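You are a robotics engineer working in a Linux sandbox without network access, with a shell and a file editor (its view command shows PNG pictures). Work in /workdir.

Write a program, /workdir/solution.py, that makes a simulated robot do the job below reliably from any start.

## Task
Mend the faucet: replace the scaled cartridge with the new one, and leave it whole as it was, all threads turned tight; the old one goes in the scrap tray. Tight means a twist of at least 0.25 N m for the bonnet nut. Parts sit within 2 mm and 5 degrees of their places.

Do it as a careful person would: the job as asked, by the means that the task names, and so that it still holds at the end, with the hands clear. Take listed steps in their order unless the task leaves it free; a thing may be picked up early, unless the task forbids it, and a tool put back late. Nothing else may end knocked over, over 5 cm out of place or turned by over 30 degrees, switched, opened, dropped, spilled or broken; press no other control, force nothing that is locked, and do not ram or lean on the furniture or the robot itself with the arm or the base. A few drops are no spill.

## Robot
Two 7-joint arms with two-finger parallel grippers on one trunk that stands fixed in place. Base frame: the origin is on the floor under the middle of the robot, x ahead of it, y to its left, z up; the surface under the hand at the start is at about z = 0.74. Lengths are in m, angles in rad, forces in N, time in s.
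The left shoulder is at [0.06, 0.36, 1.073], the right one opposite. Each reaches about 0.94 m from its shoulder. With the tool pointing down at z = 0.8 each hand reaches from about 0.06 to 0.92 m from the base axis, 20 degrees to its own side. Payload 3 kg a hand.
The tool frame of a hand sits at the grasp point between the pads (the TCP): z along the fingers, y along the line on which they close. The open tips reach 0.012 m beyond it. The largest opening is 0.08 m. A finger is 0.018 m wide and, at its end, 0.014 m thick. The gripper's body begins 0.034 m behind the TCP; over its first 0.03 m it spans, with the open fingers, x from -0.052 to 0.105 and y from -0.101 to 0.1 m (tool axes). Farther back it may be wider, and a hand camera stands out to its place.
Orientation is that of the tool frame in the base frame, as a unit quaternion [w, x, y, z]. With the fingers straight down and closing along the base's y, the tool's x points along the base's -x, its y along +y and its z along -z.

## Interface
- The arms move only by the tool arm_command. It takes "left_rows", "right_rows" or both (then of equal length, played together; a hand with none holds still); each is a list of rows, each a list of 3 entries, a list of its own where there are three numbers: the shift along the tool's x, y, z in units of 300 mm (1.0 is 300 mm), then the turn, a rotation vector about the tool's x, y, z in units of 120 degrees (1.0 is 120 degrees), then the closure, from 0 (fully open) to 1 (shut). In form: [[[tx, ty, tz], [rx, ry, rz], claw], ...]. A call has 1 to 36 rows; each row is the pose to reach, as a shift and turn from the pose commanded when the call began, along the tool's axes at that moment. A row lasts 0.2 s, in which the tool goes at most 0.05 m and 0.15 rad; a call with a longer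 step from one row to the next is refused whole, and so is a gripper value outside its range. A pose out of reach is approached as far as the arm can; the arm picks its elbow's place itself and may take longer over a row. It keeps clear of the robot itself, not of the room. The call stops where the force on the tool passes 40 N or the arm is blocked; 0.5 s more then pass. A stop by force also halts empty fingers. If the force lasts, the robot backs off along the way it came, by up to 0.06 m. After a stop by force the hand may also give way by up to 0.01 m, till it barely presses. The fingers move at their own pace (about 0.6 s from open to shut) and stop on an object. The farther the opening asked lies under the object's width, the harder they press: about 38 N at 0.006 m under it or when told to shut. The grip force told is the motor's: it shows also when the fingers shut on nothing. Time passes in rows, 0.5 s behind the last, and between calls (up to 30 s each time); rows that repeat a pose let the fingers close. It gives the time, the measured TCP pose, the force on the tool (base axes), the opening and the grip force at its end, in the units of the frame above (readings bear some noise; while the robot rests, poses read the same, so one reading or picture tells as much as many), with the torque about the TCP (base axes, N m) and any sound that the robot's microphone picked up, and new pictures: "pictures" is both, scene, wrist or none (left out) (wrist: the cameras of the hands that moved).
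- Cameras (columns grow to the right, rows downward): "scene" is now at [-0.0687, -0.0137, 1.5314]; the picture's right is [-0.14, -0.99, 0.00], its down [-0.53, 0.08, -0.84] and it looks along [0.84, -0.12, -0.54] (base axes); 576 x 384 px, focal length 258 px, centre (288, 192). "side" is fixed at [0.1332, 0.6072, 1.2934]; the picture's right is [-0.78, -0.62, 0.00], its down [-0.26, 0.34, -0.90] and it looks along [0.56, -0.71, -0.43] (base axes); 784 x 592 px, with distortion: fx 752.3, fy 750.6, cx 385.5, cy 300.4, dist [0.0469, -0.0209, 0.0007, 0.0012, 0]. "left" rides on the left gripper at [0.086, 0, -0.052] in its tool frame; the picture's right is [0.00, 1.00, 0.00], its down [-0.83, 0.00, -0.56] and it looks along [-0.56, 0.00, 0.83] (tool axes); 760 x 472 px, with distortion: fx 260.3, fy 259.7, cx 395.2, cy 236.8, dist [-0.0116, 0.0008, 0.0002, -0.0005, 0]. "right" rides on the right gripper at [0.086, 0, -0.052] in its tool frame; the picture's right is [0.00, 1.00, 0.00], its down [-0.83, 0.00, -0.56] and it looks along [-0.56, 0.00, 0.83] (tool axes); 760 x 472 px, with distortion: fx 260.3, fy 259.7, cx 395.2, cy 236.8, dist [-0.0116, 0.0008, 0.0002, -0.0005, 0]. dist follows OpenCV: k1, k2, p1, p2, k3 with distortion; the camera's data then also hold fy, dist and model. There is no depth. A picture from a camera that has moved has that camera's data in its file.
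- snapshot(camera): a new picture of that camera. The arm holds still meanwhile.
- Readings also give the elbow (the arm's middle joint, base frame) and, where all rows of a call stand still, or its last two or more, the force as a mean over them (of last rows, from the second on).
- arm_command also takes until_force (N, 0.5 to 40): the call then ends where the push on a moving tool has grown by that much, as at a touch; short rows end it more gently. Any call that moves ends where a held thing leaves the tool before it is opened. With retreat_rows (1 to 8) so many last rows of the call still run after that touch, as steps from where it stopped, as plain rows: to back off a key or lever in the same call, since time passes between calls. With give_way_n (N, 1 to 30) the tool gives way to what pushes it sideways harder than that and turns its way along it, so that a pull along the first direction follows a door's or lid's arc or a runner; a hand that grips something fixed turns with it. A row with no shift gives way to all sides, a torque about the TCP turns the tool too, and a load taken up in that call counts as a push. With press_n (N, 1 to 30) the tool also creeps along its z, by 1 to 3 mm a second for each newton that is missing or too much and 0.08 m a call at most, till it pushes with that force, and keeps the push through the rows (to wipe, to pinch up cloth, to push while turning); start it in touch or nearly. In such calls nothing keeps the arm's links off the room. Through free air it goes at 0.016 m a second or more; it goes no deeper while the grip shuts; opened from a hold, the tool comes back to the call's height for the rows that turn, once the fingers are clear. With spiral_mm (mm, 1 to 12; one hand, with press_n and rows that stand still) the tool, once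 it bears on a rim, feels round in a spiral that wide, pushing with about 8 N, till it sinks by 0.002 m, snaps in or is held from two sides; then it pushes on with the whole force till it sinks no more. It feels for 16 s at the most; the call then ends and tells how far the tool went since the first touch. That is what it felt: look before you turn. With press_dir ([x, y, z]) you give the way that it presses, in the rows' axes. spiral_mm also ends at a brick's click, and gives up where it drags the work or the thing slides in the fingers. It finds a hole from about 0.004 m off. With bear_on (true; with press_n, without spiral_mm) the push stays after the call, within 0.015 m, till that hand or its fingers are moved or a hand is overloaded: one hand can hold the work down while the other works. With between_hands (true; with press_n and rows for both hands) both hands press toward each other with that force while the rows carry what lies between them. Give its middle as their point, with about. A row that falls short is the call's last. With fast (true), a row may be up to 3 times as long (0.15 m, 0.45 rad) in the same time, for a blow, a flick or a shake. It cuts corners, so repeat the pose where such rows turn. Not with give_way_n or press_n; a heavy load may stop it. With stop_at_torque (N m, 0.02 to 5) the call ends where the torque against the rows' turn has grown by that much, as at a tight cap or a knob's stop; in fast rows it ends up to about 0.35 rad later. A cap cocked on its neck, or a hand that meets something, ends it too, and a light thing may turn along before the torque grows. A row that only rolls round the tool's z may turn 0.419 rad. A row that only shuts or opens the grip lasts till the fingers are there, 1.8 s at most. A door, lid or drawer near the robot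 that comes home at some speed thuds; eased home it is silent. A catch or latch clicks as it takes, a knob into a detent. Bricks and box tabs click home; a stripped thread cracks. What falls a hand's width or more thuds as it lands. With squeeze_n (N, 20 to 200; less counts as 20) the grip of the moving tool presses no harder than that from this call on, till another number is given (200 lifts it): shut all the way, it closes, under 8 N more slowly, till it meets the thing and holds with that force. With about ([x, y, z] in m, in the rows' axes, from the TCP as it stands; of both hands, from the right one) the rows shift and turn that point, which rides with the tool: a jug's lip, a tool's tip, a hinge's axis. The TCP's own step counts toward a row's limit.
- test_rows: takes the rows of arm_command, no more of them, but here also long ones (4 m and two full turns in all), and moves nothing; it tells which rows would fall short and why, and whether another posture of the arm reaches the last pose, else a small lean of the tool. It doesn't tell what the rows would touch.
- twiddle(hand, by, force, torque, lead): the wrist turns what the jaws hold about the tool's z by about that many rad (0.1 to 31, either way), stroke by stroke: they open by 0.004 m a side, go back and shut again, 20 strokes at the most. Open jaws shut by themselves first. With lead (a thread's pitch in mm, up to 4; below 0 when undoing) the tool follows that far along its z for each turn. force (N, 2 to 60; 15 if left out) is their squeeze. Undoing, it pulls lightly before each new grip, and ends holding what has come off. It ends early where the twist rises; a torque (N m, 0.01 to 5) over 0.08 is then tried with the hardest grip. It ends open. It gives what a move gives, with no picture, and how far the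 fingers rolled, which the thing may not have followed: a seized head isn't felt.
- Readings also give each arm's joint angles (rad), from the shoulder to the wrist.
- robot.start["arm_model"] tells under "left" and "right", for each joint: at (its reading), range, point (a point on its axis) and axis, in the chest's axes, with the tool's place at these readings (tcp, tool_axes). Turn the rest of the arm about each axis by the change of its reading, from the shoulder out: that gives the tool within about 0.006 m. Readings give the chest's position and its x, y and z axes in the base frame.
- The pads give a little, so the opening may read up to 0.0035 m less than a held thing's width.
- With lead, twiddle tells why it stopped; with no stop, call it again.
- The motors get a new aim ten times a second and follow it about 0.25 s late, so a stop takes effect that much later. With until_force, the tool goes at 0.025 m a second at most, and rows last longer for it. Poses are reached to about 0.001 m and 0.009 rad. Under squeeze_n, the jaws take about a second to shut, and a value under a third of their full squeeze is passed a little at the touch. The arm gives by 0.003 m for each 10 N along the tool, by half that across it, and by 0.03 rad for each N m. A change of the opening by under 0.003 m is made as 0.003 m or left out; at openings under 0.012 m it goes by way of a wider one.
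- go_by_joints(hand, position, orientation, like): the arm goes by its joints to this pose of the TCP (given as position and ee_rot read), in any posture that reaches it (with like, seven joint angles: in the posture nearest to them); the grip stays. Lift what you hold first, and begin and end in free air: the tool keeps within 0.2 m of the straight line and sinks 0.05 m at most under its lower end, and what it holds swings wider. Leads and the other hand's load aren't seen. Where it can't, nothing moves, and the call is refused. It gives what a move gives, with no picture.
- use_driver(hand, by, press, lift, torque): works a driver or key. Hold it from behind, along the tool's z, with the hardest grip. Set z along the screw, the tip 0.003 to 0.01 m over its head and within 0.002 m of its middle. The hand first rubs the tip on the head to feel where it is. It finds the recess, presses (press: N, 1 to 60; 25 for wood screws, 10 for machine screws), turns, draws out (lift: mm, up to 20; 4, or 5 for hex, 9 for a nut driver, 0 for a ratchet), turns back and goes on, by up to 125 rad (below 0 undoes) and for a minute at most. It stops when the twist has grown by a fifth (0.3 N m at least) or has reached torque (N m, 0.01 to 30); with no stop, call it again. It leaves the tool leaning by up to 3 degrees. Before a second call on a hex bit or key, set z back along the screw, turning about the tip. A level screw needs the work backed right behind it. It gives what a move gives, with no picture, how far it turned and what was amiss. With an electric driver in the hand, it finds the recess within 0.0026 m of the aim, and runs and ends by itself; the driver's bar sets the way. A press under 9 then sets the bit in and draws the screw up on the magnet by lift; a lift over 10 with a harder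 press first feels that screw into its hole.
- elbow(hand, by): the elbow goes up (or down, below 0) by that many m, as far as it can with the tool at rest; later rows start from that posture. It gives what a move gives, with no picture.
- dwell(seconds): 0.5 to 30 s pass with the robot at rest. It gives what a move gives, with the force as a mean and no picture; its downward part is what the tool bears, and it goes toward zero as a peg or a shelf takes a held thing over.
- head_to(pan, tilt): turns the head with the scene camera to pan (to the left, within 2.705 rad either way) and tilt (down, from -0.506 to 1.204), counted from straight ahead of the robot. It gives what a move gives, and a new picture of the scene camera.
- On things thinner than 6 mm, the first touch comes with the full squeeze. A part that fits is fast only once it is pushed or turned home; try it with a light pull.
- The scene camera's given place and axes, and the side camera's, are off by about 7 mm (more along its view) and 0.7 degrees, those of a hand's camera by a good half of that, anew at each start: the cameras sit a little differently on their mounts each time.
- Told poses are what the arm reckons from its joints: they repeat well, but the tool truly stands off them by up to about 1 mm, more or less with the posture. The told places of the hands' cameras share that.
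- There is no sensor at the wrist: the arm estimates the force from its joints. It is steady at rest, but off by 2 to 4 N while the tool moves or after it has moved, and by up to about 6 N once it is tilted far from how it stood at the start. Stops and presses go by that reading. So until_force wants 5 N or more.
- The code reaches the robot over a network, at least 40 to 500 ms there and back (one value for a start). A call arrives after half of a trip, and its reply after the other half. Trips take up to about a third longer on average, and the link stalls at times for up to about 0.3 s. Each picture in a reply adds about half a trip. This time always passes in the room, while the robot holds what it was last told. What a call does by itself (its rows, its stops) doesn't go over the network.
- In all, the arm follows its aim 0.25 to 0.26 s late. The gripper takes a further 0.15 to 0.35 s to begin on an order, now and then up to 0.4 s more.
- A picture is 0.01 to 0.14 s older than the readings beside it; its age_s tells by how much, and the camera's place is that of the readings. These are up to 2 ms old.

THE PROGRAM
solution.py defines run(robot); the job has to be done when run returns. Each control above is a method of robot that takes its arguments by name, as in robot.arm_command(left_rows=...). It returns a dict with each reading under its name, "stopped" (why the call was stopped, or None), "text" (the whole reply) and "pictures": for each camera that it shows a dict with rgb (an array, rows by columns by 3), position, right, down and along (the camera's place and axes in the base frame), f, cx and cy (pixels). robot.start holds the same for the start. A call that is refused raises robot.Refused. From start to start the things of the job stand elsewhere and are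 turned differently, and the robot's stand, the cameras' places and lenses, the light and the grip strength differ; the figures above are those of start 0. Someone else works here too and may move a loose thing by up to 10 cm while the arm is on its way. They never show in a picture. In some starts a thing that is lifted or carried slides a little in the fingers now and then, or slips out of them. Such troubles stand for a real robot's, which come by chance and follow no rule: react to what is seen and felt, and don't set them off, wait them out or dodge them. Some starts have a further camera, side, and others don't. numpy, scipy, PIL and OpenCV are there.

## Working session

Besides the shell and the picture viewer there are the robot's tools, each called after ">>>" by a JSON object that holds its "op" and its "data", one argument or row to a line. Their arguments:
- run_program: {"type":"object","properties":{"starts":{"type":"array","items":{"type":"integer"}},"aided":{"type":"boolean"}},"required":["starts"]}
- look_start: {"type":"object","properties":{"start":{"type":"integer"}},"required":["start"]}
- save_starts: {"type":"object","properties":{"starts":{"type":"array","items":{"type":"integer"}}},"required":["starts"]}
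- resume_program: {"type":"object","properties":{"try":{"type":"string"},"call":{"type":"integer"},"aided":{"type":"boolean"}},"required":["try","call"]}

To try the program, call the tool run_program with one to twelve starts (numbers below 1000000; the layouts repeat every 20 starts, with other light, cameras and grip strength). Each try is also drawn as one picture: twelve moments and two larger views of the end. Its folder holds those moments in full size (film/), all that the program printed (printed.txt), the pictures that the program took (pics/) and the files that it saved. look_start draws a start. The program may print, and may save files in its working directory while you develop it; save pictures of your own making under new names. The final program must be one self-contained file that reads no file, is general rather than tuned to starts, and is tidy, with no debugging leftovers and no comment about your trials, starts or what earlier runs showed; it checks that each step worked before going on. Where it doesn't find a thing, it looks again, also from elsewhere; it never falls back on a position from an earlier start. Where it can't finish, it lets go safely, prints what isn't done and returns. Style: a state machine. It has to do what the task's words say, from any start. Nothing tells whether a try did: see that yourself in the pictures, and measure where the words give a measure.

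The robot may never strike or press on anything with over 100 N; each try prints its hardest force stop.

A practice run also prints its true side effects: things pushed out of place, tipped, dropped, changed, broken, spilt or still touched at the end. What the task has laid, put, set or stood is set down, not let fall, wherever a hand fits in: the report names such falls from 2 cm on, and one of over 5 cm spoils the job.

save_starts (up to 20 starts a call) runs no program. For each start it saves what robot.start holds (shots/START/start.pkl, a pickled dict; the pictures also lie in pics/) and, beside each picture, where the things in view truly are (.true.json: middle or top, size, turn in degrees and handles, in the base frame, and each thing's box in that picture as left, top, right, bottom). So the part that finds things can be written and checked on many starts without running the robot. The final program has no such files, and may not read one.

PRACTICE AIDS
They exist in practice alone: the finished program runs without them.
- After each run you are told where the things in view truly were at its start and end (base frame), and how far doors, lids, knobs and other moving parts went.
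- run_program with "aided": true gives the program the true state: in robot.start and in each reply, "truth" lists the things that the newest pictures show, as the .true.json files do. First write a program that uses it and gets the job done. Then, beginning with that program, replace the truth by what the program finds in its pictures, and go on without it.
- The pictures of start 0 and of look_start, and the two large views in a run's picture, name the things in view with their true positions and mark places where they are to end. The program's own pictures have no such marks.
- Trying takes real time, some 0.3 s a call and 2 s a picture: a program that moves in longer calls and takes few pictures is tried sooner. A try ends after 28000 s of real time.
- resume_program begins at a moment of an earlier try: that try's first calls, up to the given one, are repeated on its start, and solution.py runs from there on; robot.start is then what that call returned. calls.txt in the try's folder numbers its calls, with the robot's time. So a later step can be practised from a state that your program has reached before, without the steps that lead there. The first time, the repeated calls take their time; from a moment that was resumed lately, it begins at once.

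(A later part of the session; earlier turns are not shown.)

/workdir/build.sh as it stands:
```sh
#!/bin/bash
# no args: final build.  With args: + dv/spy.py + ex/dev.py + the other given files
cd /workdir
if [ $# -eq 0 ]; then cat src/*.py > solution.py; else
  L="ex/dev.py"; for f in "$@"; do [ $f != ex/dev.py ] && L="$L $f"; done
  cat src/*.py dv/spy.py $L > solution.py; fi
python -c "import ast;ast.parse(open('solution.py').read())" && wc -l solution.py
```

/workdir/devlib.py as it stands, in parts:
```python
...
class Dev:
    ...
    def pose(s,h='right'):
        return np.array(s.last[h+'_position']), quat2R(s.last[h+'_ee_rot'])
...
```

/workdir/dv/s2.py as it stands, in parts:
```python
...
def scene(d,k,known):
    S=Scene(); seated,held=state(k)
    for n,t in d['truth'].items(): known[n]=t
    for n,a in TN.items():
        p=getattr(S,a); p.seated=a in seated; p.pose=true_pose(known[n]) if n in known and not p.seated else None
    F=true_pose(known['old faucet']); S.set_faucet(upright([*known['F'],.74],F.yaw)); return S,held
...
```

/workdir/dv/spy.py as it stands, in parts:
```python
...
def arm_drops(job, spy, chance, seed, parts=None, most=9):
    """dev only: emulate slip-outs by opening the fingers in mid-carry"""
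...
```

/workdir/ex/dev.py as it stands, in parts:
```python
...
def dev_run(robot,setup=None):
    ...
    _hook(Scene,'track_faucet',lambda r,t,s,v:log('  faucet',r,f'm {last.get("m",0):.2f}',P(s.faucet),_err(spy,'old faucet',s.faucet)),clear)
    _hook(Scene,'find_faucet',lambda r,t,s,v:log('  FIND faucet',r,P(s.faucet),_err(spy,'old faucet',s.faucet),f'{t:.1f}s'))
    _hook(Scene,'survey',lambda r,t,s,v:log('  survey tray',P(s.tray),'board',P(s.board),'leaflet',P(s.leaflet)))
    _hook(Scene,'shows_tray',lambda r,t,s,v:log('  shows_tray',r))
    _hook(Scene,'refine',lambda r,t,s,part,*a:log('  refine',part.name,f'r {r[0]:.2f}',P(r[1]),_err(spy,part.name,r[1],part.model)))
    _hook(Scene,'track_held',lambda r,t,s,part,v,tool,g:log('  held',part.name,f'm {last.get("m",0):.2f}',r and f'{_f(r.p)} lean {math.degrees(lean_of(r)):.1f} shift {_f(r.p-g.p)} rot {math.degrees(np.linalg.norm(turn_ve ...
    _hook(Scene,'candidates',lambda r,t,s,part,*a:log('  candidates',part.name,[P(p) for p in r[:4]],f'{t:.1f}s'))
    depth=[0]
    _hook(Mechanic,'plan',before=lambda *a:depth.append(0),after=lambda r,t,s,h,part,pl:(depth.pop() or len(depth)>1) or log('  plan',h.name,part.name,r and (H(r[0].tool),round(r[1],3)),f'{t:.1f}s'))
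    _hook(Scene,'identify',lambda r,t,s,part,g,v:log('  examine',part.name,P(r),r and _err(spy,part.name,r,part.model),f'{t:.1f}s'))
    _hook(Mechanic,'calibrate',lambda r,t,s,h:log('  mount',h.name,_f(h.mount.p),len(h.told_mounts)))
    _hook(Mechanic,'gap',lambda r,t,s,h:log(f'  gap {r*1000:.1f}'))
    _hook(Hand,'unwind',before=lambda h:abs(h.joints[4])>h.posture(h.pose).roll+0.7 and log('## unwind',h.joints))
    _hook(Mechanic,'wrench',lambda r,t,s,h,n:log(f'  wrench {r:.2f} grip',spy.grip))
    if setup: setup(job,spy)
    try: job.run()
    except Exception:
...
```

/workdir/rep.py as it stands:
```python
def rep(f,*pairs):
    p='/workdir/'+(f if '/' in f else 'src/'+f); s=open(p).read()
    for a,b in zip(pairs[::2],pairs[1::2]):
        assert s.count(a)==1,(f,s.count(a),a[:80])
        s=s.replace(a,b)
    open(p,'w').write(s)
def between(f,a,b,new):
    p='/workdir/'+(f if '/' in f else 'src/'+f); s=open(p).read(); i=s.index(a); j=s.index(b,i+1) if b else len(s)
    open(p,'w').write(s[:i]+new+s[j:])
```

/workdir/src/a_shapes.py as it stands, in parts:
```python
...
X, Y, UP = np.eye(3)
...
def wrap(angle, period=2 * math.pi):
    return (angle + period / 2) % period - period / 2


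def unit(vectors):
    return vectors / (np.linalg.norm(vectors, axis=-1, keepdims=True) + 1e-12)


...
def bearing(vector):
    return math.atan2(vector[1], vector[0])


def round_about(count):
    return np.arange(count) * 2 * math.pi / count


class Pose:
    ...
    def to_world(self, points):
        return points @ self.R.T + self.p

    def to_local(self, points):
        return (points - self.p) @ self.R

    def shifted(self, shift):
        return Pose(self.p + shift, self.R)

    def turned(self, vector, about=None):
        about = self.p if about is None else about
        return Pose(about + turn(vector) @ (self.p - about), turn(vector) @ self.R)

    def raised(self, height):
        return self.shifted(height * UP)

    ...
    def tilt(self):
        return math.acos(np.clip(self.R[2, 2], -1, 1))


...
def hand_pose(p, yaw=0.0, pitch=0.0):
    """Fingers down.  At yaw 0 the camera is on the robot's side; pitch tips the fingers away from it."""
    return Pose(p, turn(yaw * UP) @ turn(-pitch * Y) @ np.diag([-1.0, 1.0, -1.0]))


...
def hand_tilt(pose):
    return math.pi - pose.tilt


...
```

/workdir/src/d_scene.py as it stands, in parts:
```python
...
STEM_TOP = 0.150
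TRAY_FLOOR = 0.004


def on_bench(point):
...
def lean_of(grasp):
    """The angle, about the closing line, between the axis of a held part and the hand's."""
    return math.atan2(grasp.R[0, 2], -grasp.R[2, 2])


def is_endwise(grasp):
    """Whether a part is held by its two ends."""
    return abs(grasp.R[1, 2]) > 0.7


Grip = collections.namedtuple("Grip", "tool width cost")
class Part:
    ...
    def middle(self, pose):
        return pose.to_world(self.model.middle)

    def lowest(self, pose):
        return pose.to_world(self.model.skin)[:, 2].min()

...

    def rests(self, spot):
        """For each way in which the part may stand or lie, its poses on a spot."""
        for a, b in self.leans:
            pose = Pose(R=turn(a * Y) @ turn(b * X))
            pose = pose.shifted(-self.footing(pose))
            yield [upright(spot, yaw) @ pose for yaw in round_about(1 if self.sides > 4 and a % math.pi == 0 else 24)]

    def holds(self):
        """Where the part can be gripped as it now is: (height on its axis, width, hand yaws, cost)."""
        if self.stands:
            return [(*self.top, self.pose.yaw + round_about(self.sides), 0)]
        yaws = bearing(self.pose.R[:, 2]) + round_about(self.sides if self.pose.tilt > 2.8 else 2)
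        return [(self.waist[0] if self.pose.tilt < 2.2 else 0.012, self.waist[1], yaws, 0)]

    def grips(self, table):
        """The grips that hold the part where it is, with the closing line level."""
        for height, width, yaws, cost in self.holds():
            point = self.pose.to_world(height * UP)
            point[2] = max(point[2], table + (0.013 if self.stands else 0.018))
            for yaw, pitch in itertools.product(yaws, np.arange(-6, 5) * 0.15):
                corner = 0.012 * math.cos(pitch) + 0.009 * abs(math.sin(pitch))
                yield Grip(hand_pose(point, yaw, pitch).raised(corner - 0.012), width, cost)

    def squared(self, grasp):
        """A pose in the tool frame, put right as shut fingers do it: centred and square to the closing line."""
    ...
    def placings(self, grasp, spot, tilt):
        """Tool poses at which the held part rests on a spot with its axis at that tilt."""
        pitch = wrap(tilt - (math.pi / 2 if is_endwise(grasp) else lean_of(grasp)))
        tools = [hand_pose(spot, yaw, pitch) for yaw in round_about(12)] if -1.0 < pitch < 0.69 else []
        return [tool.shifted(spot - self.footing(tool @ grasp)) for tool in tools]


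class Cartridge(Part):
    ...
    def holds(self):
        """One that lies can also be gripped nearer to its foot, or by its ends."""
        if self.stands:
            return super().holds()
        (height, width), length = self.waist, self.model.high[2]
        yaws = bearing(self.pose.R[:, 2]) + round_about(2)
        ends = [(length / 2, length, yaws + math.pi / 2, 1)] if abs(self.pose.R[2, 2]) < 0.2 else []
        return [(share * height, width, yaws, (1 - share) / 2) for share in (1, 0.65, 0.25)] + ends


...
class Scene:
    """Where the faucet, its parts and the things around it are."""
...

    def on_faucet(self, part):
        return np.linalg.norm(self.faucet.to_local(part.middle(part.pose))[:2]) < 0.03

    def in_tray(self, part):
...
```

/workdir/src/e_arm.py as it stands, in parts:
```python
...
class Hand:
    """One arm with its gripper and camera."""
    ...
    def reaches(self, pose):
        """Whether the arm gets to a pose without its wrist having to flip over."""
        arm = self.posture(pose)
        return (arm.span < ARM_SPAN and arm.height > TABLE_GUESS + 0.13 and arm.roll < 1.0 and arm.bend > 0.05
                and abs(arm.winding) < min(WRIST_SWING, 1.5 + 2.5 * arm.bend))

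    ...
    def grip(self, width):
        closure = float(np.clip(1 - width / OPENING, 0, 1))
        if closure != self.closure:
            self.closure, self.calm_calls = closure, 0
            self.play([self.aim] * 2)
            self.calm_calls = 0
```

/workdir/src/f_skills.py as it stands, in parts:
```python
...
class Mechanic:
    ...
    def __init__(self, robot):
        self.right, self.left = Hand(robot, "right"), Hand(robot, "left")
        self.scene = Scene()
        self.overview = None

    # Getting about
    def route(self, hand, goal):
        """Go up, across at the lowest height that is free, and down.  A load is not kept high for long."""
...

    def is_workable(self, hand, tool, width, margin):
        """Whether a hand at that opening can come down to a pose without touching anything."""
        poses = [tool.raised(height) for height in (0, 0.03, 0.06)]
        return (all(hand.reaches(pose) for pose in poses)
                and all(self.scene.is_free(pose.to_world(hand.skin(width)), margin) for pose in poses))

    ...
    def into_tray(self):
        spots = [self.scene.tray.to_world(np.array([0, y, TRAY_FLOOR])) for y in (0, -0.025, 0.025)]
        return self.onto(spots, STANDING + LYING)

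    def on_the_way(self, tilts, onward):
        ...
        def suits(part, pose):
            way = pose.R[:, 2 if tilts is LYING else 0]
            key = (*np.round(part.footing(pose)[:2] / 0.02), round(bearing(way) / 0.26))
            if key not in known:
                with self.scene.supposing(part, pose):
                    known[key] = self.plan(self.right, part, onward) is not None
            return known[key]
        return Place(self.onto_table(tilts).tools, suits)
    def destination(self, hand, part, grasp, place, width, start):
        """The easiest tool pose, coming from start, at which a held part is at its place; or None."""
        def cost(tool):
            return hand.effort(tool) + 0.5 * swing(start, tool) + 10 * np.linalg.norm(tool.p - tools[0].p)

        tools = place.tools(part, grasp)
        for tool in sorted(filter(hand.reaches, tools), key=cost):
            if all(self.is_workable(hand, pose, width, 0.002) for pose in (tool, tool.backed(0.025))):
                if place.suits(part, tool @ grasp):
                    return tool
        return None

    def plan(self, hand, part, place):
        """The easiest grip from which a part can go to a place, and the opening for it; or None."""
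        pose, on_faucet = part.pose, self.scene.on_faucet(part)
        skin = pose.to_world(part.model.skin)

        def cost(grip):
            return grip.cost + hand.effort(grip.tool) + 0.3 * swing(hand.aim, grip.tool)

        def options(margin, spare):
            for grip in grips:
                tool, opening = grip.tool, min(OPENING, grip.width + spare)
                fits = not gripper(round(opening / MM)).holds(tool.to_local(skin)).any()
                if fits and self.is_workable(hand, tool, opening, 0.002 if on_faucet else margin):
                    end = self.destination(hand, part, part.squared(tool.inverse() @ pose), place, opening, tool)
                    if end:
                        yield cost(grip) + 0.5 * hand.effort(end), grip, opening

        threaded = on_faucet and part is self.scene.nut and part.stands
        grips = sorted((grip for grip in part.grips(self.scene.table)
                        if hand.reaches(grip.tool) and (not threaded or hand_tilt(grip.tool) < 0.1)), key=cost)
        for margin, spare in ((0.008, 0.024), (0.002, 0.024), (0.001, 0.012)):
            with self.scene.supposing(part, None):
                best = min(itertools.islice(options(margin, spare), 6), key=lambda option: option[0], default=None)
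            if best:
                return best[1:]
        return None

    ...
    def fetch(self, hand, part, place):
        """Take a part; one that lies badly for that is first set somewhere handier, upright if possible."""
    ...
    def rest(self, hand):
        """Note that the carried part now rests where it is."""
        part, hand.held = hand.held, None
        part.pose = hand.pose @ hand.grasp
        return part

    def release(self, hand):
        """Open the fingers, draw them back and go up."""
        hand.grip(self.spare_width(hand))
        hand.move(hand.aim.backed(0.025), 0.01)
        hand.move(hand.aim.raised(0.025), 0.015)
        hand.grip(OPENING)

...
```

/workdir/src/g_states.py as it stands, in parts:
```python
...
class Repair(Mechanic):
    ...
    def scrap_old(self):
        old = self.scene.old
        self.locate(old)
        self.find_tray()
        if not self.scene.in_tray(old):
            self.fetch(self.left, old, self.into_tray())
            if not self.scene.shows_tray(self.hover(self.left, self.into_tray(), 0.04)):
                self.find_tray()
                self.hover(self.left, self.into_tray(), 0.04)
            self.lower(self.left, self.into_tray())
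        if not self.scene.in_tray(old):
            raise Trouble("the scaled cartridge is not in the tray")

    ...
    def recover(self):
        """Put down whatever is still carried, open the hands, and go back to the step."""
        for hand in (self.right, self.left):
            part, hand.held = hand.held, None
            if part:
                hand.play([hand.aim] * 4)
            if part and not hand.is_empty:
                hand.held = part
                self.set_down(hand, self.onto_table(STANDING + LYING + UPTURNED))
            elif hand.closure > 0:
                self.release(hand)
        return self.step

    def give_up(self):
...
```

>>> {"op": "run_program", "data": {
  "starts": [3],
  "aided": true
}}

```text
start 3: the program ran to its end; ended at 721 s after 481 calls; force stops 0; side effects: none; picture: runs/034_start3/film.png
truly, at the start (base frame, m): new cartridge middle [0.716, -0.126, 0.759], turned -170.0 degrees; trim dome middle [0.632, -0.049, 0.852], turned -90.0 degrees; faucet handle middle [0.632, -0.023, 0.891], turned -90.0 degrees; scrap tray top [0.677, 0.289, 0.744], turned -76.0 degrees; scrap tray middle [0.677, 0.289, 0.755], turned -76.0 degrees; old faucet middle [0.632, 0.0, 0.797], turned -90.0 degrees; faucet parts board middle [0.663, -0.304, 0.746], turned -80.0 degrees
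truly, at the end (base frame, m): new cartridge middle [0.631, -0.049, 0.858], turned -90.0 degrees; trim dome middle [0.632, -0.049, 0.852], turned -92.0 degrees; faucet handle middle [0.631, -0.023, 0.891], turned -89.0 degrees; scaled cartridge middle [0.677, 0.288, 0.777], turned -90.0 degrees; scrap tray top [0.677, 0.289, 0.744], turned -76.0 degrees; faucet parts board middle [0.663, -0.304, 0.746], turned -80.0 degrees; scrap tray middle [0.677, 0.289, 0.755], turned -76.0 degrees
Trying to put the new cartridge in: there is no way to take the new cartridge
The faucet is mended.
[t 721 calls 481 pics 106 cpu 75]
```

```bash
cd /workdir; grep -vE "^   c[0-9]+ " runs/034_start3/log.txt | awk '/== SEAT_NEW/{f=1} f' | head -70 | cut -c1-190
```

```text
== SEAT_NEW t 277.2
  plan right new cartridge None 0.3s
  plan right new cartridge None 0.3s
  plan left new cartridge None 0.0s
  plan right new cartridge ('[721.7 -149.7 759.8] yaw 101 tilt 0', np.float64(0.059)) 7.1s
  refine new cartridge r 0.70 [722.8 -156.1 760.4] yaw 11 tilt 91 ERR mid [0.7 1.8 0.8] tilt 91 true 90
  plan right new cartridge ('[721.6 -149.5 760.3] yaw 101 tilt 0', np.float64(0.059)) 3.7s
  refine new cartridge r 0.61 [722.7 -156.5 761.1] yaw 11 tilt 91 ERR mid [0.7 1.5 1.5] tilt 91 true 90
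  held new cartridge m 0.74 [6.0 -0.0 0.8] lean -90.7 shift [-0.6 -0.0 0.7] rot 1 ERR mid [0.5 2.5 1.4] tilt 90 true 90
  held new cartridge m 0.72 [6.1 -0.0 0.7] lean -90.8 shift [0.1 0.0 -0.1] rot 0 ERR mid [0.6 0.8 0.8] tilt 90 true 90
  held new cartridge m 0.72 [6.0 -0.0 0.7] lean -90.7 shift [-0.2 -0.0 -0.0] rot 0 ERR mid [1.5 1.1 0.9] tilt 90 true 90
  refine new cartridge r 0.72 [409.3 -309.2 759.8] yaw 90 tilt 91 ERR mid [0.8 1.0 0.1] tilt 91 true 90
  plan right new cartridge None 0.2s
  plan right new cartridge None 0.2s
  plan left new cartridge None 0.2s
  plan right new cartridge ('[436.3 -309.1 760.5] yaw 0 tilt 9', np.float64(0.059)) 2.4s
  refine new cartridge r 0.75 [408.9 -309.4 760.3] yaw -90 tilt 92 ERR mid [0.4 0.8 0.4] tilt 92 true 90
  plan right new cartridge ('[435.9 -309.3 760.8] yaw 0 tilt 9', np.float64(0.059)) 0.2s
  refine new cartridge r 0.66 [408.9 -309.4 760.6] yaw -90 tilt 91 ERR mid [0.4 0.8 0.9] tilt 91 true 90
  held new cartridge m 0.71 [25.6 -0.0 4.5] lean -82.6 shift [-0.7 -0.0 0.2] rot 0 ERR mid [0.4 0.9 0.5] tilt 91 true 90
  held new cartridge m 0.79 [25.6 -0.0 4.6] lean -82.5 shift [-0.0 0.0 0.1] rot 0 ERR mid [-1.0 0.5 1.2] tilt 90 true 89
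  held new cartridge m 0.80 [25.7 -0.0 4.5] lean -82.7 shift [0.1 -0.0 -0.1] rot 0 ERR mid [-0.8 1.4 1.5] tilt 90 true 89
  refine new cartridge r 0.72 [453.0 248.0 761.1] yaw -120 tilt 92 ERR mid [-0.9 1.7 1.1] tilt 92 true 90
  plan right new cartridge None 0.4s
  plan right new cartridge None 0.4s
  plan left new cartridge None 0.3s
  plan right new cartridge ('[476.3 234.4 760.3] yaw -30 tilt 0', np.float64(0.059)) 0.6s
  refine new cartridge r 0.72 [453.0 247.6 760.7] yaw 60 tilt 91 ERR mid [-0.9 1.3 0.8] tilt 91 true 90
  plan right new cartridge ('[476.4 234.0 760.0] yaw -30 tilt 0', np.float64(0.059)) 0.1s
  refine new cartridge r 0.69 [453.2 247.5 760.7] yaw -120 tilt 91 ERR mid [-0.7 1.2 1.1] tilt 91 true 90
  held new cartridge m 0.81 [26.0 -0.0 -0.5] lean -90.6 shift [-0.9 -0.0 0.1] rot 0 ERR mid [-0.3 0.9 1.5] tilt 91 true 90
  held new cartridge m 0.79 [26.0 -0.0 -0.6] lean -90.6 shift [0.1 0.0 -0.0] rot 0 ERR mid [1.0 0.4 1.4] tilt 90 true 89
  held new cartridge m 0.76 [26.0 -0.0 -0.7] lean -90.7 shift [-0.0 -0.0 -0.2] rot 0 ERR mid [0.7 1.0 0.8] tilt 90 true 90
  refine new cartridge r 0.74 [408.5 -308.3 760.2] yaw -90 tilt 91 ERR mid [-0.0 0.8 0.5] tilt 91 true 90
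  plan right new cartridge None 0.2s
  plan right new cartridge None 0.2s
  plan left new cartridge None 0.2s
  plan right new cartridge ('[435.5 -308.2 760.8] yaw 0 tilt 9', np.float64(0.059)) 2.2s
  refine new cartridge r 0.75 [408.5 -308.1 760.4] yaw -90 tilt 91 ERR mid [-0.0 1.1 0.6] tilt 91 true 90
  plan right new cartridge ('[435.5 -308.0 760.9] yaw 0 tilt 9', np.float64(0.059)) 0.2s
  refine new cartridge r 0.67 [408.6 -308.0 760.6] yaw 90 tilt 91 ERR mid [0.1 1.0 0.9] tilt 91 true 90
  held new cartridge m 0.72 [25.8 -0.0 4.0] lean -82.6 shift [-0.7 -0.0 -0.9] rot 0 ERR mid [0.4 1.1 1.2] tilt 91 true 90
  held new cartridge m 0.78 [25.7 -0.0 4.1] lean -82.4 shift [-0.0 -0.0 0.1] rot 0 ERR mid [-0.0 0.9 0.8] tilt 90 true 89
  held new cartridge m 0.77 [25.8 -0.0 4.0] lean -82.5 shift [0.1 -0.0 -0.1] rot 0 ERR mid [-0.6 1.4 1.4] tilt 90 true 89
  refine new cartridge r 0.73 [452.4 248.9 761.1] yaw -120 tilt 92 ERR mid [-1.3 0.9 1.2] tilt 92 true 90
  plan right new cartridge None 0.4s
  plan right new cartridge ('[475.9 235.6 763.3] yaw 151 tilt 34', np.float64(0.059)) 0.3s
  refine new cartridge r 0.79 [453.9 249.6 760.5] yaw 51 tilt 90 ERR mid [0.2 1.5 1.7] tilt 90 true 90
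  plan right new cartridge ('[477.4 236.3 763.7] yaw 150 tilt 34', np.float64(0.059)) 0.3s
  refine new cartridge r 0.58 [453.7 249.5 760.4] yaw -95 tilt 90 ERR mid [-0.1 1.4 1.6] tilt 90 true 90
  held new cartridge m 0.74 [-20.8 0.0 17.3] lean 55.4 shift [-0.0 0.0 -0.2] rot 1 ERR mid [0.0 1.4 1.7] tilt 90 true 90
  held new cartridge m 0.70 [-20.5 0.0 17.2] lean 55.4 shift [0.3 -0.0 -0.1] rot 0 ERR [0.4 1.2 0.5] yaw 0.2 tilt 0.2 true 0
  held new cartridge m 0.70 [-20.4 0.0 17.1] lean 55.3 shift [0.1 -0.0 -0.1] rot 0 ERR [1.0 1.5 0.9] yaw 0.4 tilt 0.2 true 0
  refine new cartridge r 0.73 [442.8 -308.9 740.8] yaw -90 tilt 0 ERR [0.8 0.8 0.8] yaw 0.1 tilt 0.0 true 0
## Trying to put the new cartridge in: there is no way to take the new cartridge
== RECOVER t 450.7
== SEAT_NEW t 450.7
  plan right new cartridge ('[442.8 -308.9 802.3] yaw 90 tilt 0', np.float64(0.033)) 0.0s
  refine new cartridge r 0.76 [442.9 -308.5 740.2] yaw -90 tilt 0 ERR [0.9 1.2 0.2] yaw -0.2 tilt 0.0 true 0
  plan right new cartridge ('[442.9 -308.5 801.7] yaw 90 tilt 0', np.float64(0.033)) 0.0s
  refine new cartridge r 0.73 [442.9 -308.4 740.6] yaw -90 tilt 0 ERR [0.9 1.3 0.6] yaw -0.2 tilt 0.0 true 0
  held new cartridge m 0.81 [0.7 0.0 61.8] lean -0.1 shift [0.3 -0.0 0.1] rot 0 ERR [0.7 1.2 1.0] yaw 0.1 tilt 0.3 true 0
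  held new cartridge m 0.81 [1.1 0.0 61.5] lean -0.3 shift [0.4 -0.0 -0.3] rot 0 ERR [-0.8 0.9 1.7] yaw 0.2 tilt 0.5 true 1
  faucet True m 0.69 [631.2 -47.8 740.0] yaw 90 tilt 0 ERR [-0.8 1.7 -0.0] yaw 0.4 tilt 0.0 true 0
  held new cartridge m 0.80 [1.2 0.0 61.7] lean -0.6 shift [0.1 -0.0 0.1] rot 0 ERR [-0.6 1.6 1.1] yaw 0.2 tilt 0.3 true 1
  faucet True m 0.70 [631.5 -47.9 739.8] yaw 91 tilt 0 ERR [-0.5 1.6 -0.2] yaw 0.5 tilt 0.0 true 0
  gap 29.2
  held new cartridge m 0.63 [2.1 -0.0 61.4] lean -1.4 shift [0.9 -0.0 -0.3] rot 1 ERR [-1.4 1.6 1.3] yaw 0.5 tilt 1.0 true 0
  faucet True m 0.70 [631.7 -47.8 740.1] yaw 91 tilt 0 ERR [-0.3 1.7 0.1] yaw 0.6 tilt 0.0 true 0
  gap 1.2
```

View /workdir/runs/034_start3/film.png

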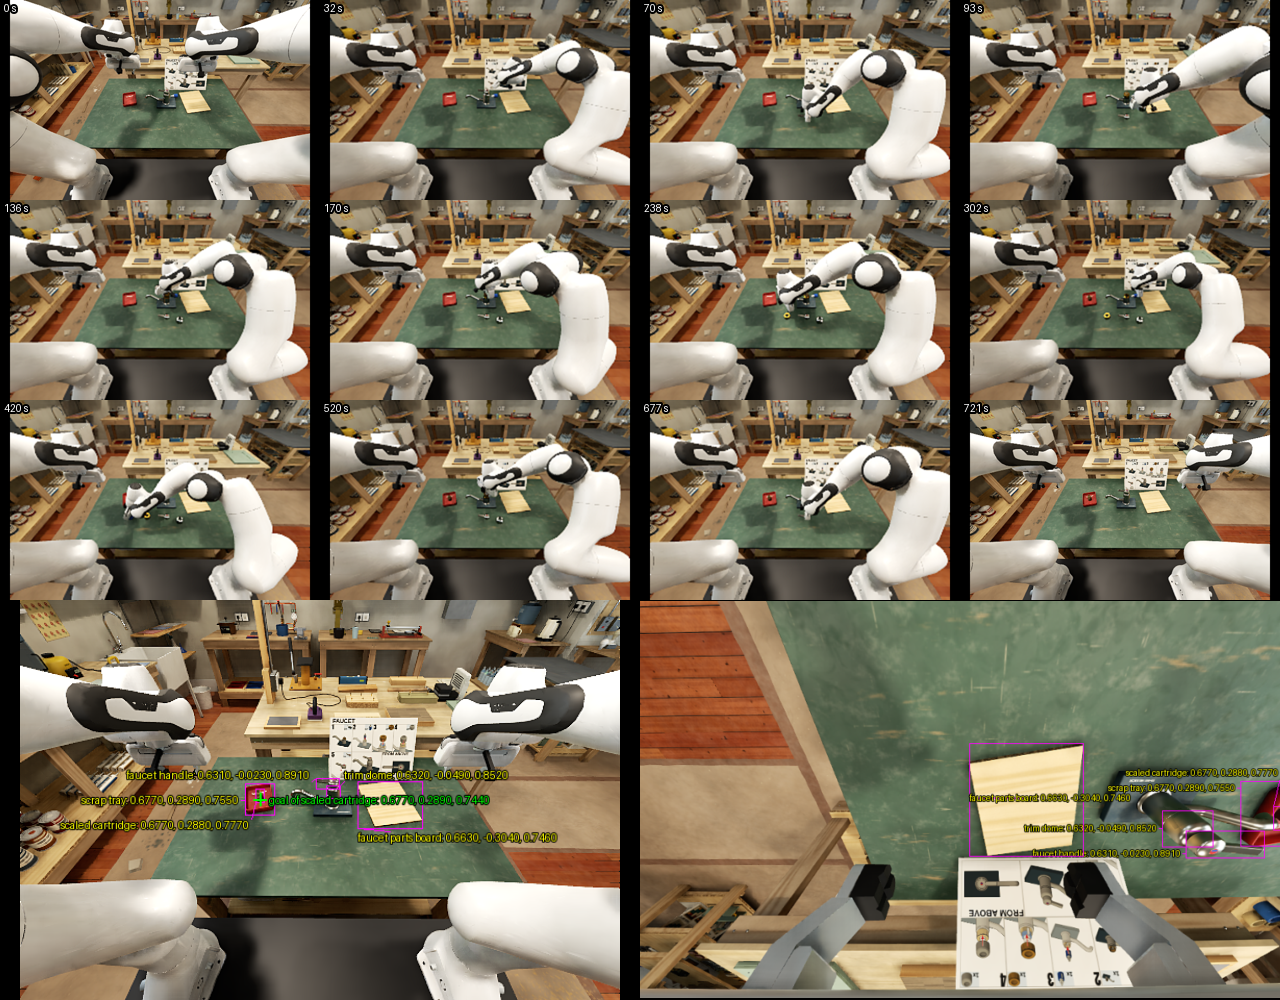

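```bash
cd /workdir; python - <<'EOF'
from rep import *
rep('d_scene.py','''    def holds(self):
        """Where the part can be gripped as it now is: (height on its axis, width, hand yaws, cost)."""
        if self.stands:
            return [(*self.top, self.pose.yaw + round_about(self.sides), 0)]
        yaws = bearing(self.pose.R[:, 2]) + round_about(self.sides if self.pose.tilt > 2.8 else 2)
        return [(self.waist[0] if self.pose.tilt < 2.2 else 0.012, self.waist[1], yaws, 0)]

    def grips(self, table):
        """The grips that hold the part where it is, with the closing line level."""
        for height, width, yaws, cost in self.holds():
            point = self.pose.to_world(height * UP)
            point[2] = max(point[2], table + (0.013 if self.stands else 0.018))
            for yaw, pitch in itertools.product(yaws, np.arange(-6, 5) * 0.15):
                corner = 0.012 * math.cos(pitch) + 0.009 * abs(math.sin(pitch))
                yield Grip(hand_pose(point, yaw, pitch).raised(corner - 0.012), width, cost)
''','''    def holds(self):
        """Where the part can be gripped as it now is: (height on its axis, width, hand yaws, cost)."""
        if self.stands:
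            return [(*self.top, self.pose.yaw + round_about(self.sides), 0)]
        yaws = bearing(self.pose.R[:, 2]) + round_about(self.sides if self.pose.tilt > 2.8 else 2)
        return [(self.waist[0] if self.pose.tilt < 2.2 else 0.012, self.waist[1], yaws, 0)]

    def grips(self, table):
        """The grips that hold the part where it is.  One that comes askew turns the part as it shuts."""
        for height, width, yaws, cost in self.holds():
            point = self.pose.to_world(height * UP)
            point[2] = max(point[2], table + (0.013 if self.stands else 0.018))
            skews = (0,) if self.seated or len(yaws) > 2 else (0, -0.25, 0.25, -0.5, 0.5)
            for yaw, skew, pitch in itertools.product(yaws, skews, np.arange(LEAST_PITCH, MOST_PITCH + 0.01, 0.15)):
                corner = 0.012 * math.cos(pitch) + 0.009 * abs(math.sin(pitch))
                yield Grip(hand_pose(point, yaw + skew, pitch).raised(corner - 0.012), width, cost + 6 * abs(skew))
''','''        """Tool poses at which the held part rests on a spot with its axis at that tilt."""
        pitch = wrap(tilt - (math.pi / 2 if is_endwise(grasp) else lean_of(grasp)))
        tools = [hand_pose(spot, yaw, pitch) for yaw in round_about(12)] if -1.0 < pitch < 0.69 else []
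''','''        """Tool poses at which the held part rests on a spot with its axis at that tilt, or nearly."""
        wanted = wrap(tilt - (math.pi / 2 if is_endwise(grasp) else lean_of(grasp)))
        pitch = np.clip(wanted, LEAST_PITCH, MOST_PITCH)
        tools = [hand_pose(spot, yaw, pitch) for yaw in round_about(12)] if abs(wanted - pitch) < 0.28 else []
''','''TRAY_FLOOR = 0.004
''','''TRAY_FLOOR = 0.004
LEAST_PITCH, MOST_PITCH = -0.9, 0.6       # beyond these the hand would touch the table
''','''        return [(share * height, width, yaws, (1 - share) / 2) for share in (1, 0.65, 0.25)] + ends
''','''        stem = [(self.top[0] - 0.004, self.top[1], yaws, 1)]
        return [(share * height, width, yaws, (1 - share) / 2) for share in (1, 0.65, 0.25)] + ends + stem
''')
rep('f_skills.py','''                    known[key] = self.plan(self.right, part, onward) is not None
''','''                    known[key] = self.plan(self.right, part, onward, fussy=True) is not None
''','''    def plan(self, hand, part, place):
        """The easiest grip from which a part can go to a place, and the opening for it; or None."""
''','''    def plan(self, hand, part, place, fussy=False):
        """The easiest grip from which a part can go to a place, and the opening for it; or None.

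        A fussy plan takes only the plainest grips, with room to spare.
        """
''','''        grips = sorted((grip for grip in part.grips(self.scene.table)
                        if hand.reaches(grip.tool) and (not threaded or hand_tilt(grip.tool) < 0.1)), key=cost)
        for margin, spare in ((0.008, 0.024), (0.002, 0.024), (0.001, 0.012)):
''','''        grips = sorted((grip for grip in part.grips(self.scene.table) if not (fussy and grip.cost)
                        and not (threaded and hand_tilt(grip.tool) > 0.1) and hand.reaches(grip.tool)), key=cost)
        for margin, spare in ((0.008, 0.024), (0.002, 0.024), (0.001, 0.012))[:1 if fussy else 3]:
''')
EOF
export OMP_NUM_THREADS=1; (timeout 250 python -u dv/p3.py new "(1.5708,0)" 40 > /tmp/o1 2>&1 &) ; timeout 250 python -u dv/p3.py dome "(1.5708,0)" 30 > /tmp/o2 2>&1; sleep 45; cat /tmp/o1 /tmp/o2
```

```text
start28 ['FAIL'] at [ 0.83 -0.06] rel [ 0.14 -0.01] axis 103 x -77 1s
start25 ['FAIL'] at [0.75 0.06] rel [0.02 0.11] axis 7 x -173 5s
start25 ['FAIL'] at [0.75 0.07] rel [0.02 0.12] axis 77 x -103 1s
start28 ['FAIL'] at [0.64 0.07] rel [-0.05  0.11] axis -37 x 143 2s
start3 ['FAIL'] at [ 0.64 -0.17] rel [ 0.   -0.12] axis 10 x -170 1s
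dome (1.5708, 0) {'Sr': 14, 'Sl': 5, 'FAIL': 3, 'Lr Sr': 8} mean 1.1s max 3s
```

```bash
cd /workdir; sleep 120; cat /tmp/o1; export OMP_NUM_THREADS=1; timeout 200 python -m cProfile -s cumtime dv/p3.py new "(1.5708,0)" 8 2>&1 | head -45 | cut -c1-150
```

```text
start28 ['FAIL'] at [ 0.83 -0.06] rel [ 0.14 -0.01] axis 103 x -77 1s
start25 ['FAIL'] at [0.75 0.06] rel [0.02 0.11] axis 7 x -173 5s
start27 ['FAIL'] at [0.62 0.11] rel [-0.01  0.15] axis 38 x -142 7s
start28 ['FAIL'] at [0.75 0.06] rel [0.07 0.11] axis 124 x -56 3s
start21 ['FAIL'] at [0.64 0.02] rel [-0.04  0.12] axis -138 x 42 7s
new (1.5708, 0) {'Sr': 19, 'Lr Sr': 11, 'FAIL': 5, 'Ll Sr': 2, 'Sl': 3} mean 3.9s max 8s
start28 ['FAIL'] at [ 0.83 -0.06] rel [ 0.14 -0.01] axis 103 x -77 1s
new (1.5708, 0) {'Sr': 6, 'Lr Sr': 1, 'FAIL': 1} mean 3.5s max 9s
         19269305 function calls (18785449 primitive calls) in 29.319 seconds

   Ordered by: cumulative time

   ncalls  tottime  percall  cumtime  percall filename:lineno(function)
    387/1    0.004    0.000   29.351   29.351 {built-in method builtins.exec}
        1    0.003    0.003   29.351   29.351 p3.py:1(<module>)
        8    0.006    0.001   28.136    3.517 p3.py:4(simulate)
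    36/32    0.002    0.000   27.686    0.865 f_skills.py:190(plan)
537560/184527    0.104    0.000   23.404    0.000 {built-in method builtins.min}
  149/141    0.097    0.001   23.370    0.166 f_skills.py:201(options)
28318/27863    0.034    0.000   19.044    0.001 {built-in method builtins.all}
    11545    0.048    0.000   19.022    0.002 f_skills.py:60(is_workable)
    31319    0.037    0.000   12.816    0.000 f_skills.py:64(<genexpr>)
    19861    0.051    0.000   12.142    0.001 d_scene.py:180(is_free)
    19905    0.183    0.000   12.025    0.001 d_scene.py:177(occupied)
   193050    3.906    0.000   11.996    0.000 a_shapes.py:278(holds)
    58945    3.366    0.000    9.785    0.000 e_arm.py:60(posture)
    51779    0.087    0.000    8.763    0.000 e_arm.py:83(reaches)
   929652    6.044    0.000    6.044    0.000 {method 'reduce' of 'numpy.ufunc' objects}
    46117    0.025    0.000    5.976    0.000 f_skills.py:63(<genexpr>)
   323043    0.149    0.000    5.385    0.000 {method 'all' of 'numpy.ndarray' objects}
   323043    0.090    0.000    5.236    0.000 _methods.py:66(_all)
235708/120907    0.110    0.000    5.203    0.000 {built-in method builtins.sorted}
    77173    1.068    0.000    3.497    0.000 numeric.py:1556(cross)
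     6101    0.014    0.000    2.839    0.000 f_skills.py:211(<genexpr>)
   340598    2.748    0.000    2.748    0.000 a_shapes.py:72(to_local)
   298769    0.767    0.000    2.323    0.000 a_shapes.py:40(unit)
   231535    0.593    0.000    2.208    0.000 numeric.py:1482(moveaxis)
   129227    0.639    0.000    2.012    0.000 a_shapes.py:205(holds)
4040/3993    0.022    0.000    1.826    0.000 f_skills.py:178(destination)
   354015    1.036    0.000    1.734    0.000 _linalg.py:2623(norm)
       56    0.004    0.000    1.711    0.031 __init__.py:1(<module>)
     6138    0.007    0.000    1.574    0.000 f_skills.py:198(cost)
   463826    0.868    0.000    1.360    0.000 numeric.py:1420(normalize_axis_tuple)
     7166    0.015    0.000    1.194    0.000 e_arm.py:77(effort)
    37916    0.431    0.000    0.791    0.000 a_shapes.py:150(holds)
    474/1    0.003    0.000    0.687    0.687 <frozen importlib._bootstrap>:1349(_find_and_load)
    473/1    0.005    0.000    0.687    0.687 <frozen importlib._bootstrap>:1304(_find_and_load_unlocked)
   1114/4    0.007    0.000    0.686    0.172 <frozen importlib._bootstrap>:480(_call_with_frames_removed)
    452/2    0.002    0.000    0.686    0.343 <frozen importlib._bootstrap>:911(_load_unlocked)
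    366/1    0.001    0.000    0.686    0.686 <frozen importlib._bootstrap_external>:1017(exec_module)
        1    0.000    0.000    0.685    0.685 p1.py:1(<module>)
```

```bash
cd /workdir; for f in $(grep -l "lost what it held" runs/0[23]*/log.txt | grep -v "03[123]_"); do echo "--- $f"; grep -B4 "lost what it held" $f | cut -c1-200 | sed 's/j567[^]]*\]//'; done | head -80
```

```text
--- runs/022_start0/log.txt
   c100 pic 26 right 
  refine bonnet nut r 0.66 [631.3 -99.3 838.0] yaw 90 tilt 0 ERR [-0.7 -0.3 -0.0] yaw 72.2 tilt 0.0 true 0
   c101 t152 r n2  p[0.6315, -0.0997, 0.8649] j7 -0.002 w 0.0473 F[0.4, -1.5, 0.3] Tz 0.14  
   c102 t154 r n8 {'press_n': 5, 'press_dir': [0, 0, -1]} p[0.6228, -0.0969, 0.8721] j7 -0.602 w 0.0382 F[-3.4, 0.2, 1.2] Tz 0.04  stopped in row 8 (right hand): the held thing left the tool; the comm
## Trying to unscrew the bonnet nut: the right hand lost what it held
--- runs/023_start0/log.txt
   c319 t497 r n1 {'until_force': 12} p[0.6325, -0.0999, 0.8606] j7 0.082 w 0.0796 F[0.9, 0.7, 0.4] Tz 0.15  
   c320 t499 r n2  p[0.6311, -0.0996, 0.8606] j7 0.08 w 0.0548 F[-3.1, -0.7, -0.3] Tz -0.02  
   c321 t502 r n13  p[0.6322, -0.0995, 0.8727] j7 0.072 w 0.0548 F[0.2, -0.3, -3.2] Tz -0.06 pop 
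   c322 t504 r n12 {'until_force': 12} p[0.632, -0.1002, 0.892] j7 0.068 w 0.0367 F[-0.3, 1.6, -0.2] Tz -0.05  stopped in row 4 (right hand): the held thing left the tool; the commanded pose is now th
## Trying to press the trim dome on: the right hand lost what it held
--- runs/027_start0/log.txt
   c129 t212 r n9 {'until_force': 12} p[0.6322, -0.0999, 0.9298] j7 -1.433 w 0.0481 F[0.9, 2.4, -1.8] Tz -0.09  
   c130 pic 28 right 
  held bonnet nut m 0.76 [0.1 0.0 24.8] lean 1.5 shift [-0.2 0.0 0.2] rot 2 ERR [-0.6 -0.6 -0.2] yaw -52.4 tilt 1.2 true 0
   c131 t216 r n12  p[0.4026, -0.1797, 0.9188] j7 -0.157 w 0.038 F[-0.3, 1.2, 1.6] Tz 0.05 thud stopped in row 12 (right hand): the held thing left the tool; the commanded
## Trying to unscrew the bonnet nut: the right hand lost what it held
--- runs/027_start16/log.txt
  faucet True m 0.63 [632.3 51.1 740.0] yaw 90 tilt 0 ERR [0.3 0.6 -0.0] yaw 0.2 tilt 0.0 true 0
   c46 t73 r n2  p[0.6323, 0.0505, 0.8612] j7 0.195 w 0.0544 F[-0.6, -1.1, -2.4] Tz 0.11  
   c47 t77 r n13  p[0.6326, 0.0513, 0.8729] j7 0.194 w 0.0544 F[-1.8, -2.6, -3.5] Tz -0.02 pop 
   c48 t79 r n13 {'until_force': 12} p[0.6327, 0.0509, 0.9086] j7 0.185 w 0.0126 F[-0.6, -1.3, -2.3] Tz 0.05  stopped in row 8 (right hand): the held thing left the tool; the commanded 
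## Trying to pull the trim dome off: the right hand lost what it held
--
   c164 t283 l n1 {'until_force': 12} p[0.633, 0.0513, 0.8849] j7 0.628 w 0.0328 F[0.4, -0.5, 1.5] Tz 0.1  
   c165 t285 l n2  p[0.633, 0.0513, 0.8865] j7 0.628 w 0.0084 F[0.8, 0.8, 3.5] Tz 0.1  
   c166 t288 l n13  p[0.6326, 0.0514, 0.8965] j7 0.623 w 0.0084 F[-0.3, 0.3, -1.6] Tz -0.06  
   c167 t290 l n15 {'until_force': 12} p[0.6326, 0.0504, 0.9381] j7 0.607 w 0.0 F[0.5, 1.2, -1.6] Tz 0.13  stopped in row 9 (left hand): the held thing left the tool; the commanded p
## Trying to put the scaled cartridge in the scrap tray: the left hand lost what it held
--- runs/027_start18/log.txt
   c52 t97 r n13 {'until_force': 12} p[0.6816, -0.0994, 0.9339] j7 0.002 w 0.0543 F[2.0, -0.8, 0.2] Tz 0.03  
   c53 pic 18 right 
  held trim dome m 0.78 [-0.4 0.0 29.1] lean 0.2 shift [-0.3 0.0 0.2] rot 0 ERR [-0.4 -0.1 0.1] yaw -179.8 tilt 0.2 true 0
   c54 t100 r n8  p[0.4314, -0.1406, 0.9195] j7 -0.037 w 0.0 F[1.7, -0.8, 2.2] Tz 0.09 thud stopped in row 8 (right hand): the held thing left the tool; the commanded 
## Trying to pull the trim dome off: the right hand lost what it held
--- runs/030_start18/log.txt
   c132 pic 29 right 
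  held bonnet nut m 0.77 [1.0 -0.0 24.5] lean -0.3 shift [0.7 -0.0 0.2] rot 0 ERR [0.1 -1.9 -0.0] yaw -66.2 tilt 0.6 true 0
   c133 t250 r n12  p[0.492, -0.0001, 0.9208]  w 0.0481 F[2.5, -0.2, 2.2] Tz 0.1  
   c134 t250 r n27 {'until_force': 12} p[0.4921, -0.0001, 0.9195]  w 0.0062 F[2.1, -0.3, 2.5] Tz 0.12 thud stopped in row 1 (right hand): the held thing left the tool; the c
## Trying to unscrew the bonnet nut: the right hand lost what it held
--
   c159 t295 l n14 {'until_force': 12} p[0.6818, -0.0994, 0.9662]  w 0.0083 F[-0.9, -0.8, 0.1] Tz 0.13  
   c160 pic 36 left 
  held scaled cartridge m 0.69 [-0.8 0.0 61.4] lean 0.8 shift [-0.5 0.0 0.1] rot 0 ERR [1.0 -0.3 -0.1] yaw 0.3 tilt 0.4 true 0
   c161 t297 l n10  p[0.6989, 0.0977, 0.9386]  w 0.0 F[0.5, -2.2, 0.9] Tz 0.14 thud stopped in row 6 (left hand): the held thing left the tool; the commanded p
## Trying to put the scaled cartridge in the scrap tray: the left hand lost what it held
```

```bash
cd /workdir; python - <<'EOF'
from rep import *
rep('d_scene.py','''    def rests(self, spot):
''','''    def settled(self, pose):
        """The pose into which the part tips when it is let go: standing, lying or upturned."""
        tipped = pose.turned(wrap(pose.tilt, math.pi / 2) * unit(np.cross(pose.R[:, 2], UP)), self.middle(pose))
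        return tipped.raised(self.lowest(pose) - self.lowest(tipped))

    def rests(self, spot):
''')
rep('f_skills.py','''        part.pose = hand.pose @ hand.grasp
        return part
''','''        part.pose = part.settled(hand.pose @ hand.grasp)
        return part
''','''                if place.suits(part, tool @ grasp):
''','''                if place.suits(part, part.settled(tool @ grasp)):
''','''    def is_workable(self''','''    def skirt_spout(self, hand):
        """Take a load round the front of the spout, under which it would be out of reach."""
        way = (self.scene.faucet.to_world(0.2 * X) - 0.15 * X - hand.aim.p) * (X + Y)
        if self.scene.on_faucet(hand.held, hand.aim @ hand.grasp) and hand.reaches(hand.aim.shifted(way)):
            self.route(hand, hand.aim.shifted(way))

    def is_workable(self''')
rep('g_states.py','''            self.fetch(self.left, old, self.into_tray())
''','''            self.fetch(self.left, old, self.into_tray())
            self.skirt_spout(self.left)
''','''            elif hand.closure > 0:
                self.release(hand)
        return self.step
''','''            elif hand.closure > 0:
                self.release(hand)
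        return self.step
''')
rep('d_scene.py','''    def on_faucet(self, part):
        return np.linalg.norm(self.faucet.to_local(part.middle(part.pose))[:2]) < 0.03
''','''    def on_faucet(self, part, pose=None):
        return np.linalg.norm(self.faucet.to_local(part.middle(pose or part.pose))[:2]) < 0.03
''')
EOF
sed -i 's/p=e@g$/p=part.settled(e@g)/' dv/p3.py; grep -n "settled" dv/p3.py; sed -n 1,200p runs/033_start41/log.txt | grep -E "DROP|thud" | head
```

```text
15:        T=r[0].tool; g=part.squared(T.inverse()@part.pose); part.pose=None; e=job.destination(got,part,g,pl,r[1],T); p=part.settled(e@g)
## EMULATED DROP handle [0.5284, -0.1012, 0.8764]
## DROP handle 0 ([0.614, -0.04, 0.763], -134.0, 10, [0.739, 0.787])
## EMULATED DROP trim dome [0.5318, -0.1198, 0.8666]
## DROP trim dome 0 ([0.532, -0.119, 0.759], -90.0, 0, [0.74, 0.779])
## EMULATED DROP trim dome [0.5003, -0.0743, 0.9198]
## DROP trim dome 1 ([0.495, -0.067, 0.759], -90.0, 0, [0.74, 0.779])
   c94 t140 r n3  p[0.4401, 0.0575, 0.9204] j567 [-0.279, 0.752, 0.504] w 0.0046 F[1.3, 0.2, 0.2] Tz 0.18 thud stopped in row 3 (right hand): the held thing left the tool; the commanded 
## DROP trim dome 2 None
```

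```bash
cd /workdir; python - <<'EOF'
from rep import *
rep('g_states.py','''                self.release(hand)
        return self.step
''','''                self.release(hand)
        self.robot.dwell(seconds=6)       # whatever has fallen comes to rest
        return self.step
''')
rep('f_skills.py','''        self.right, self.left = Hand(robot, "right"), Hand(robot, "left")
        self.scene = Scene()
        self.overview = None
''','''        self.robot, self.right, self.left = robot, Hand(robot, "right"), Hand(robot, "left")
        self.scene, self.overview = Scene(), None
''')
EOF
cat > ex/drop.py <<'EOF'
def run(robot):
    def setup(job, spy):
        seed = int(1e6 * robot.start['pictures']['right']['rgb'].mean()) % 2**31
        arm_drops(job, spy, lambda p: 0.3, seed, most=2)
    dev_run(robot, setup)
EOF
./build.sh ex/dev.py
```

```text
1865 solution.py
```

>>> {"op": "run_program", "data": {
  "starts": [18,23],
  "aided": true
}}

```text
start 18: the program ran to its end; ended at 348 s after 183 calls; force stops 0; side effects: none; picture: runs/035_start18/film.png
truly, at the start (base frame, m): new cartridge middle [0.854, -0.384, 0.768], turned 89.0 degrees; trim dome middle [0.682, -0.099, 0.852], turned -90.0 degrees; faucet handle middle [0.682, -0.073, 0.891], turned -90.0 degrees; scrap tray top [0.704, 0.237, 0.744], turned -105.0 degrees; faucet parts board middle [0.683, -0.375, 0.746], turned -79.0 degrees; scrap tray middle [0.704, 0.237, 0.755], turned -105.0 degrees; old faucet middle [0.682, -0.05, 0.797], turned -90.0 degrees
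truly, at the end (base frame, m): new cartridge middle [0.854, -0.384, 0.768], turned 89.0 degrees; bonnet nut middle [0.432, -0.019, 0.753], turned -42.0 degrees; trim dome middle [0.432, -0.139, 0.759], turned -90.0 degrees; faucet handle middle [0.534, -0.076, 0.756], turned -90.0 degrees; scaled cartridge middle [0.708, 0.239, 0.777], turned -90.0 degrees; scrap tray top [0.704, 0.237, 0.744], turned -105.0 degrees; scrap tray middle [0.704, 0.237, 0.755], turned -105.0 degrees; old faucet middle [0.682, -0.05, 0.797], turned -90.0 degrees; faucet parts board middle [0.683, -0.375, 0.746], turned -79.0 degrees
ambda option: option[0], default=None)
  File "solution.py", line 1374, in options
    end = self.destination(hand, part, part.squared(tool.inverse() @ pose), place, opening, tool)
  File "solution.py", line 1354, in destination
    if place.suits(part, part.settled(tool @ grasp)):
       ~~~~~~~~~~~^^^^^^^^^^^^^^^^^^^^^^^^^^^^^^^^^^
  File "solution.py", line 1342, in suits
    known[key] = self.plan(self.right, part, onward, fussy=True) is not None
                 ~~~~~~~~~^^^^^^^^^^^^^^^^^^^^^^^^^^^^^^^^^^^^^^
  File "solution.py", line 1826, in g
    if before: before(*a,**k)
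               ~~~~~~^^^^^^^^
TypeError: dev_run.<locals>.<lambda>() got an unexpected keyword argument 'fussy'

[t 348 calls 183 pics 41 cpu 49]

start 23: the program ran to its end; ended at 317 s after 179 calls; force stops 0; side effects: none; picture: runs/035_start23/film.png
truly, at the start (base frame, m): new cartridge middle [0.716, -0.126, 0.759], turned -170.0 degrees; trim dome middle [0.632, -0.049, 0.852], turned -90.0 degrees; faucet handle middle [0.632, -0.023, 0.891], turned -90.0 degrees; scrap tray top [0.677, 0.289, 0.744], turned -76.0 degrees; faucet parts board middle [0.663, -0.305, 0.746], turned -80.0 degrees; old faucet middle [0.632, 0.0, 0.797], turned -90.0 degrees; faucet leaflet middle [0.922, -0.25, 0.873], turned -90.0 degrees; scrap tray middle [0.677, 0.289, 0.755], turned -76.0 degrees
truly, at the end (base frame, m): new cartridge middle [0.716, -0.126, 0.759], turned -170.0 degrees; bonnet nut middle [0.473, 0.107, 0.753], turned -5.0 degrees; trim dome middle [0.443, -0.149, 0.759], turned -90.0 degrees; faucet handle middle [0.483, -0.024, 0.756], turned -90.0 degrees; scaled cartridge middle [0.674, 0.291, 0.777], turned -90.0 degrees; scrap tray top [0.677, 0.289, 0.744], turned -76.0 degrees; scrap tray middle [0.677, 0.289, 0.755], turned -76.0 degrees; old faucet middle [0.632, 0.0, 0.797], turned -90.0 degrees; faucet parts board middle [0.663, -0.305, 0.746], turned -80.0 degrees
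ambda option: option[0], default=None)
  File "solution.py", line 1374, in options
    end = self.destination(hand, part, part.squared(tool.inverse() @ pose), place, opening, tool)
  File "solution.py", line 1354, in destination
    if place.suits(part, part.settled(tool @ grasp)):
       ~~~~~~~~~~~^^^^^^^^^^^^^^^^^^^^^^^^^^^^^^^^^^
  File "solution.py", line 1342, in suits
    known[key] = self.plan(self.right, part, onward, fussy=True) is not None
                 ~~~~~~~~~^^^^^^^^^^^^^^^^^^^^^^^^^^^^^^^^^^^^^^
  File "solution.py", line 1826, in g
    if before: before(*a,**k)
               ~~~~~~^^^^^^^^
TypeError: dev_run.<locals>.<lambda>() got an unexpected keyword argument 'fussy'

[t 316 calls 179 pics 38 cpu 36]
```

```bash
cd /workdir; sed -i "s/_hook(Mechanic,'plan',before=lambda \*a:depth.append(0),after=lambda r,t,s,h,part,pl:/_hook(Mechanic,'plan',before=lambda *a,**k:depth.append(0),after=lambda r,t,s,h,part,pl,**k:/" ex/dev.py; ./build.sh ex/dev.py
```

```text
1865 solution.py
```

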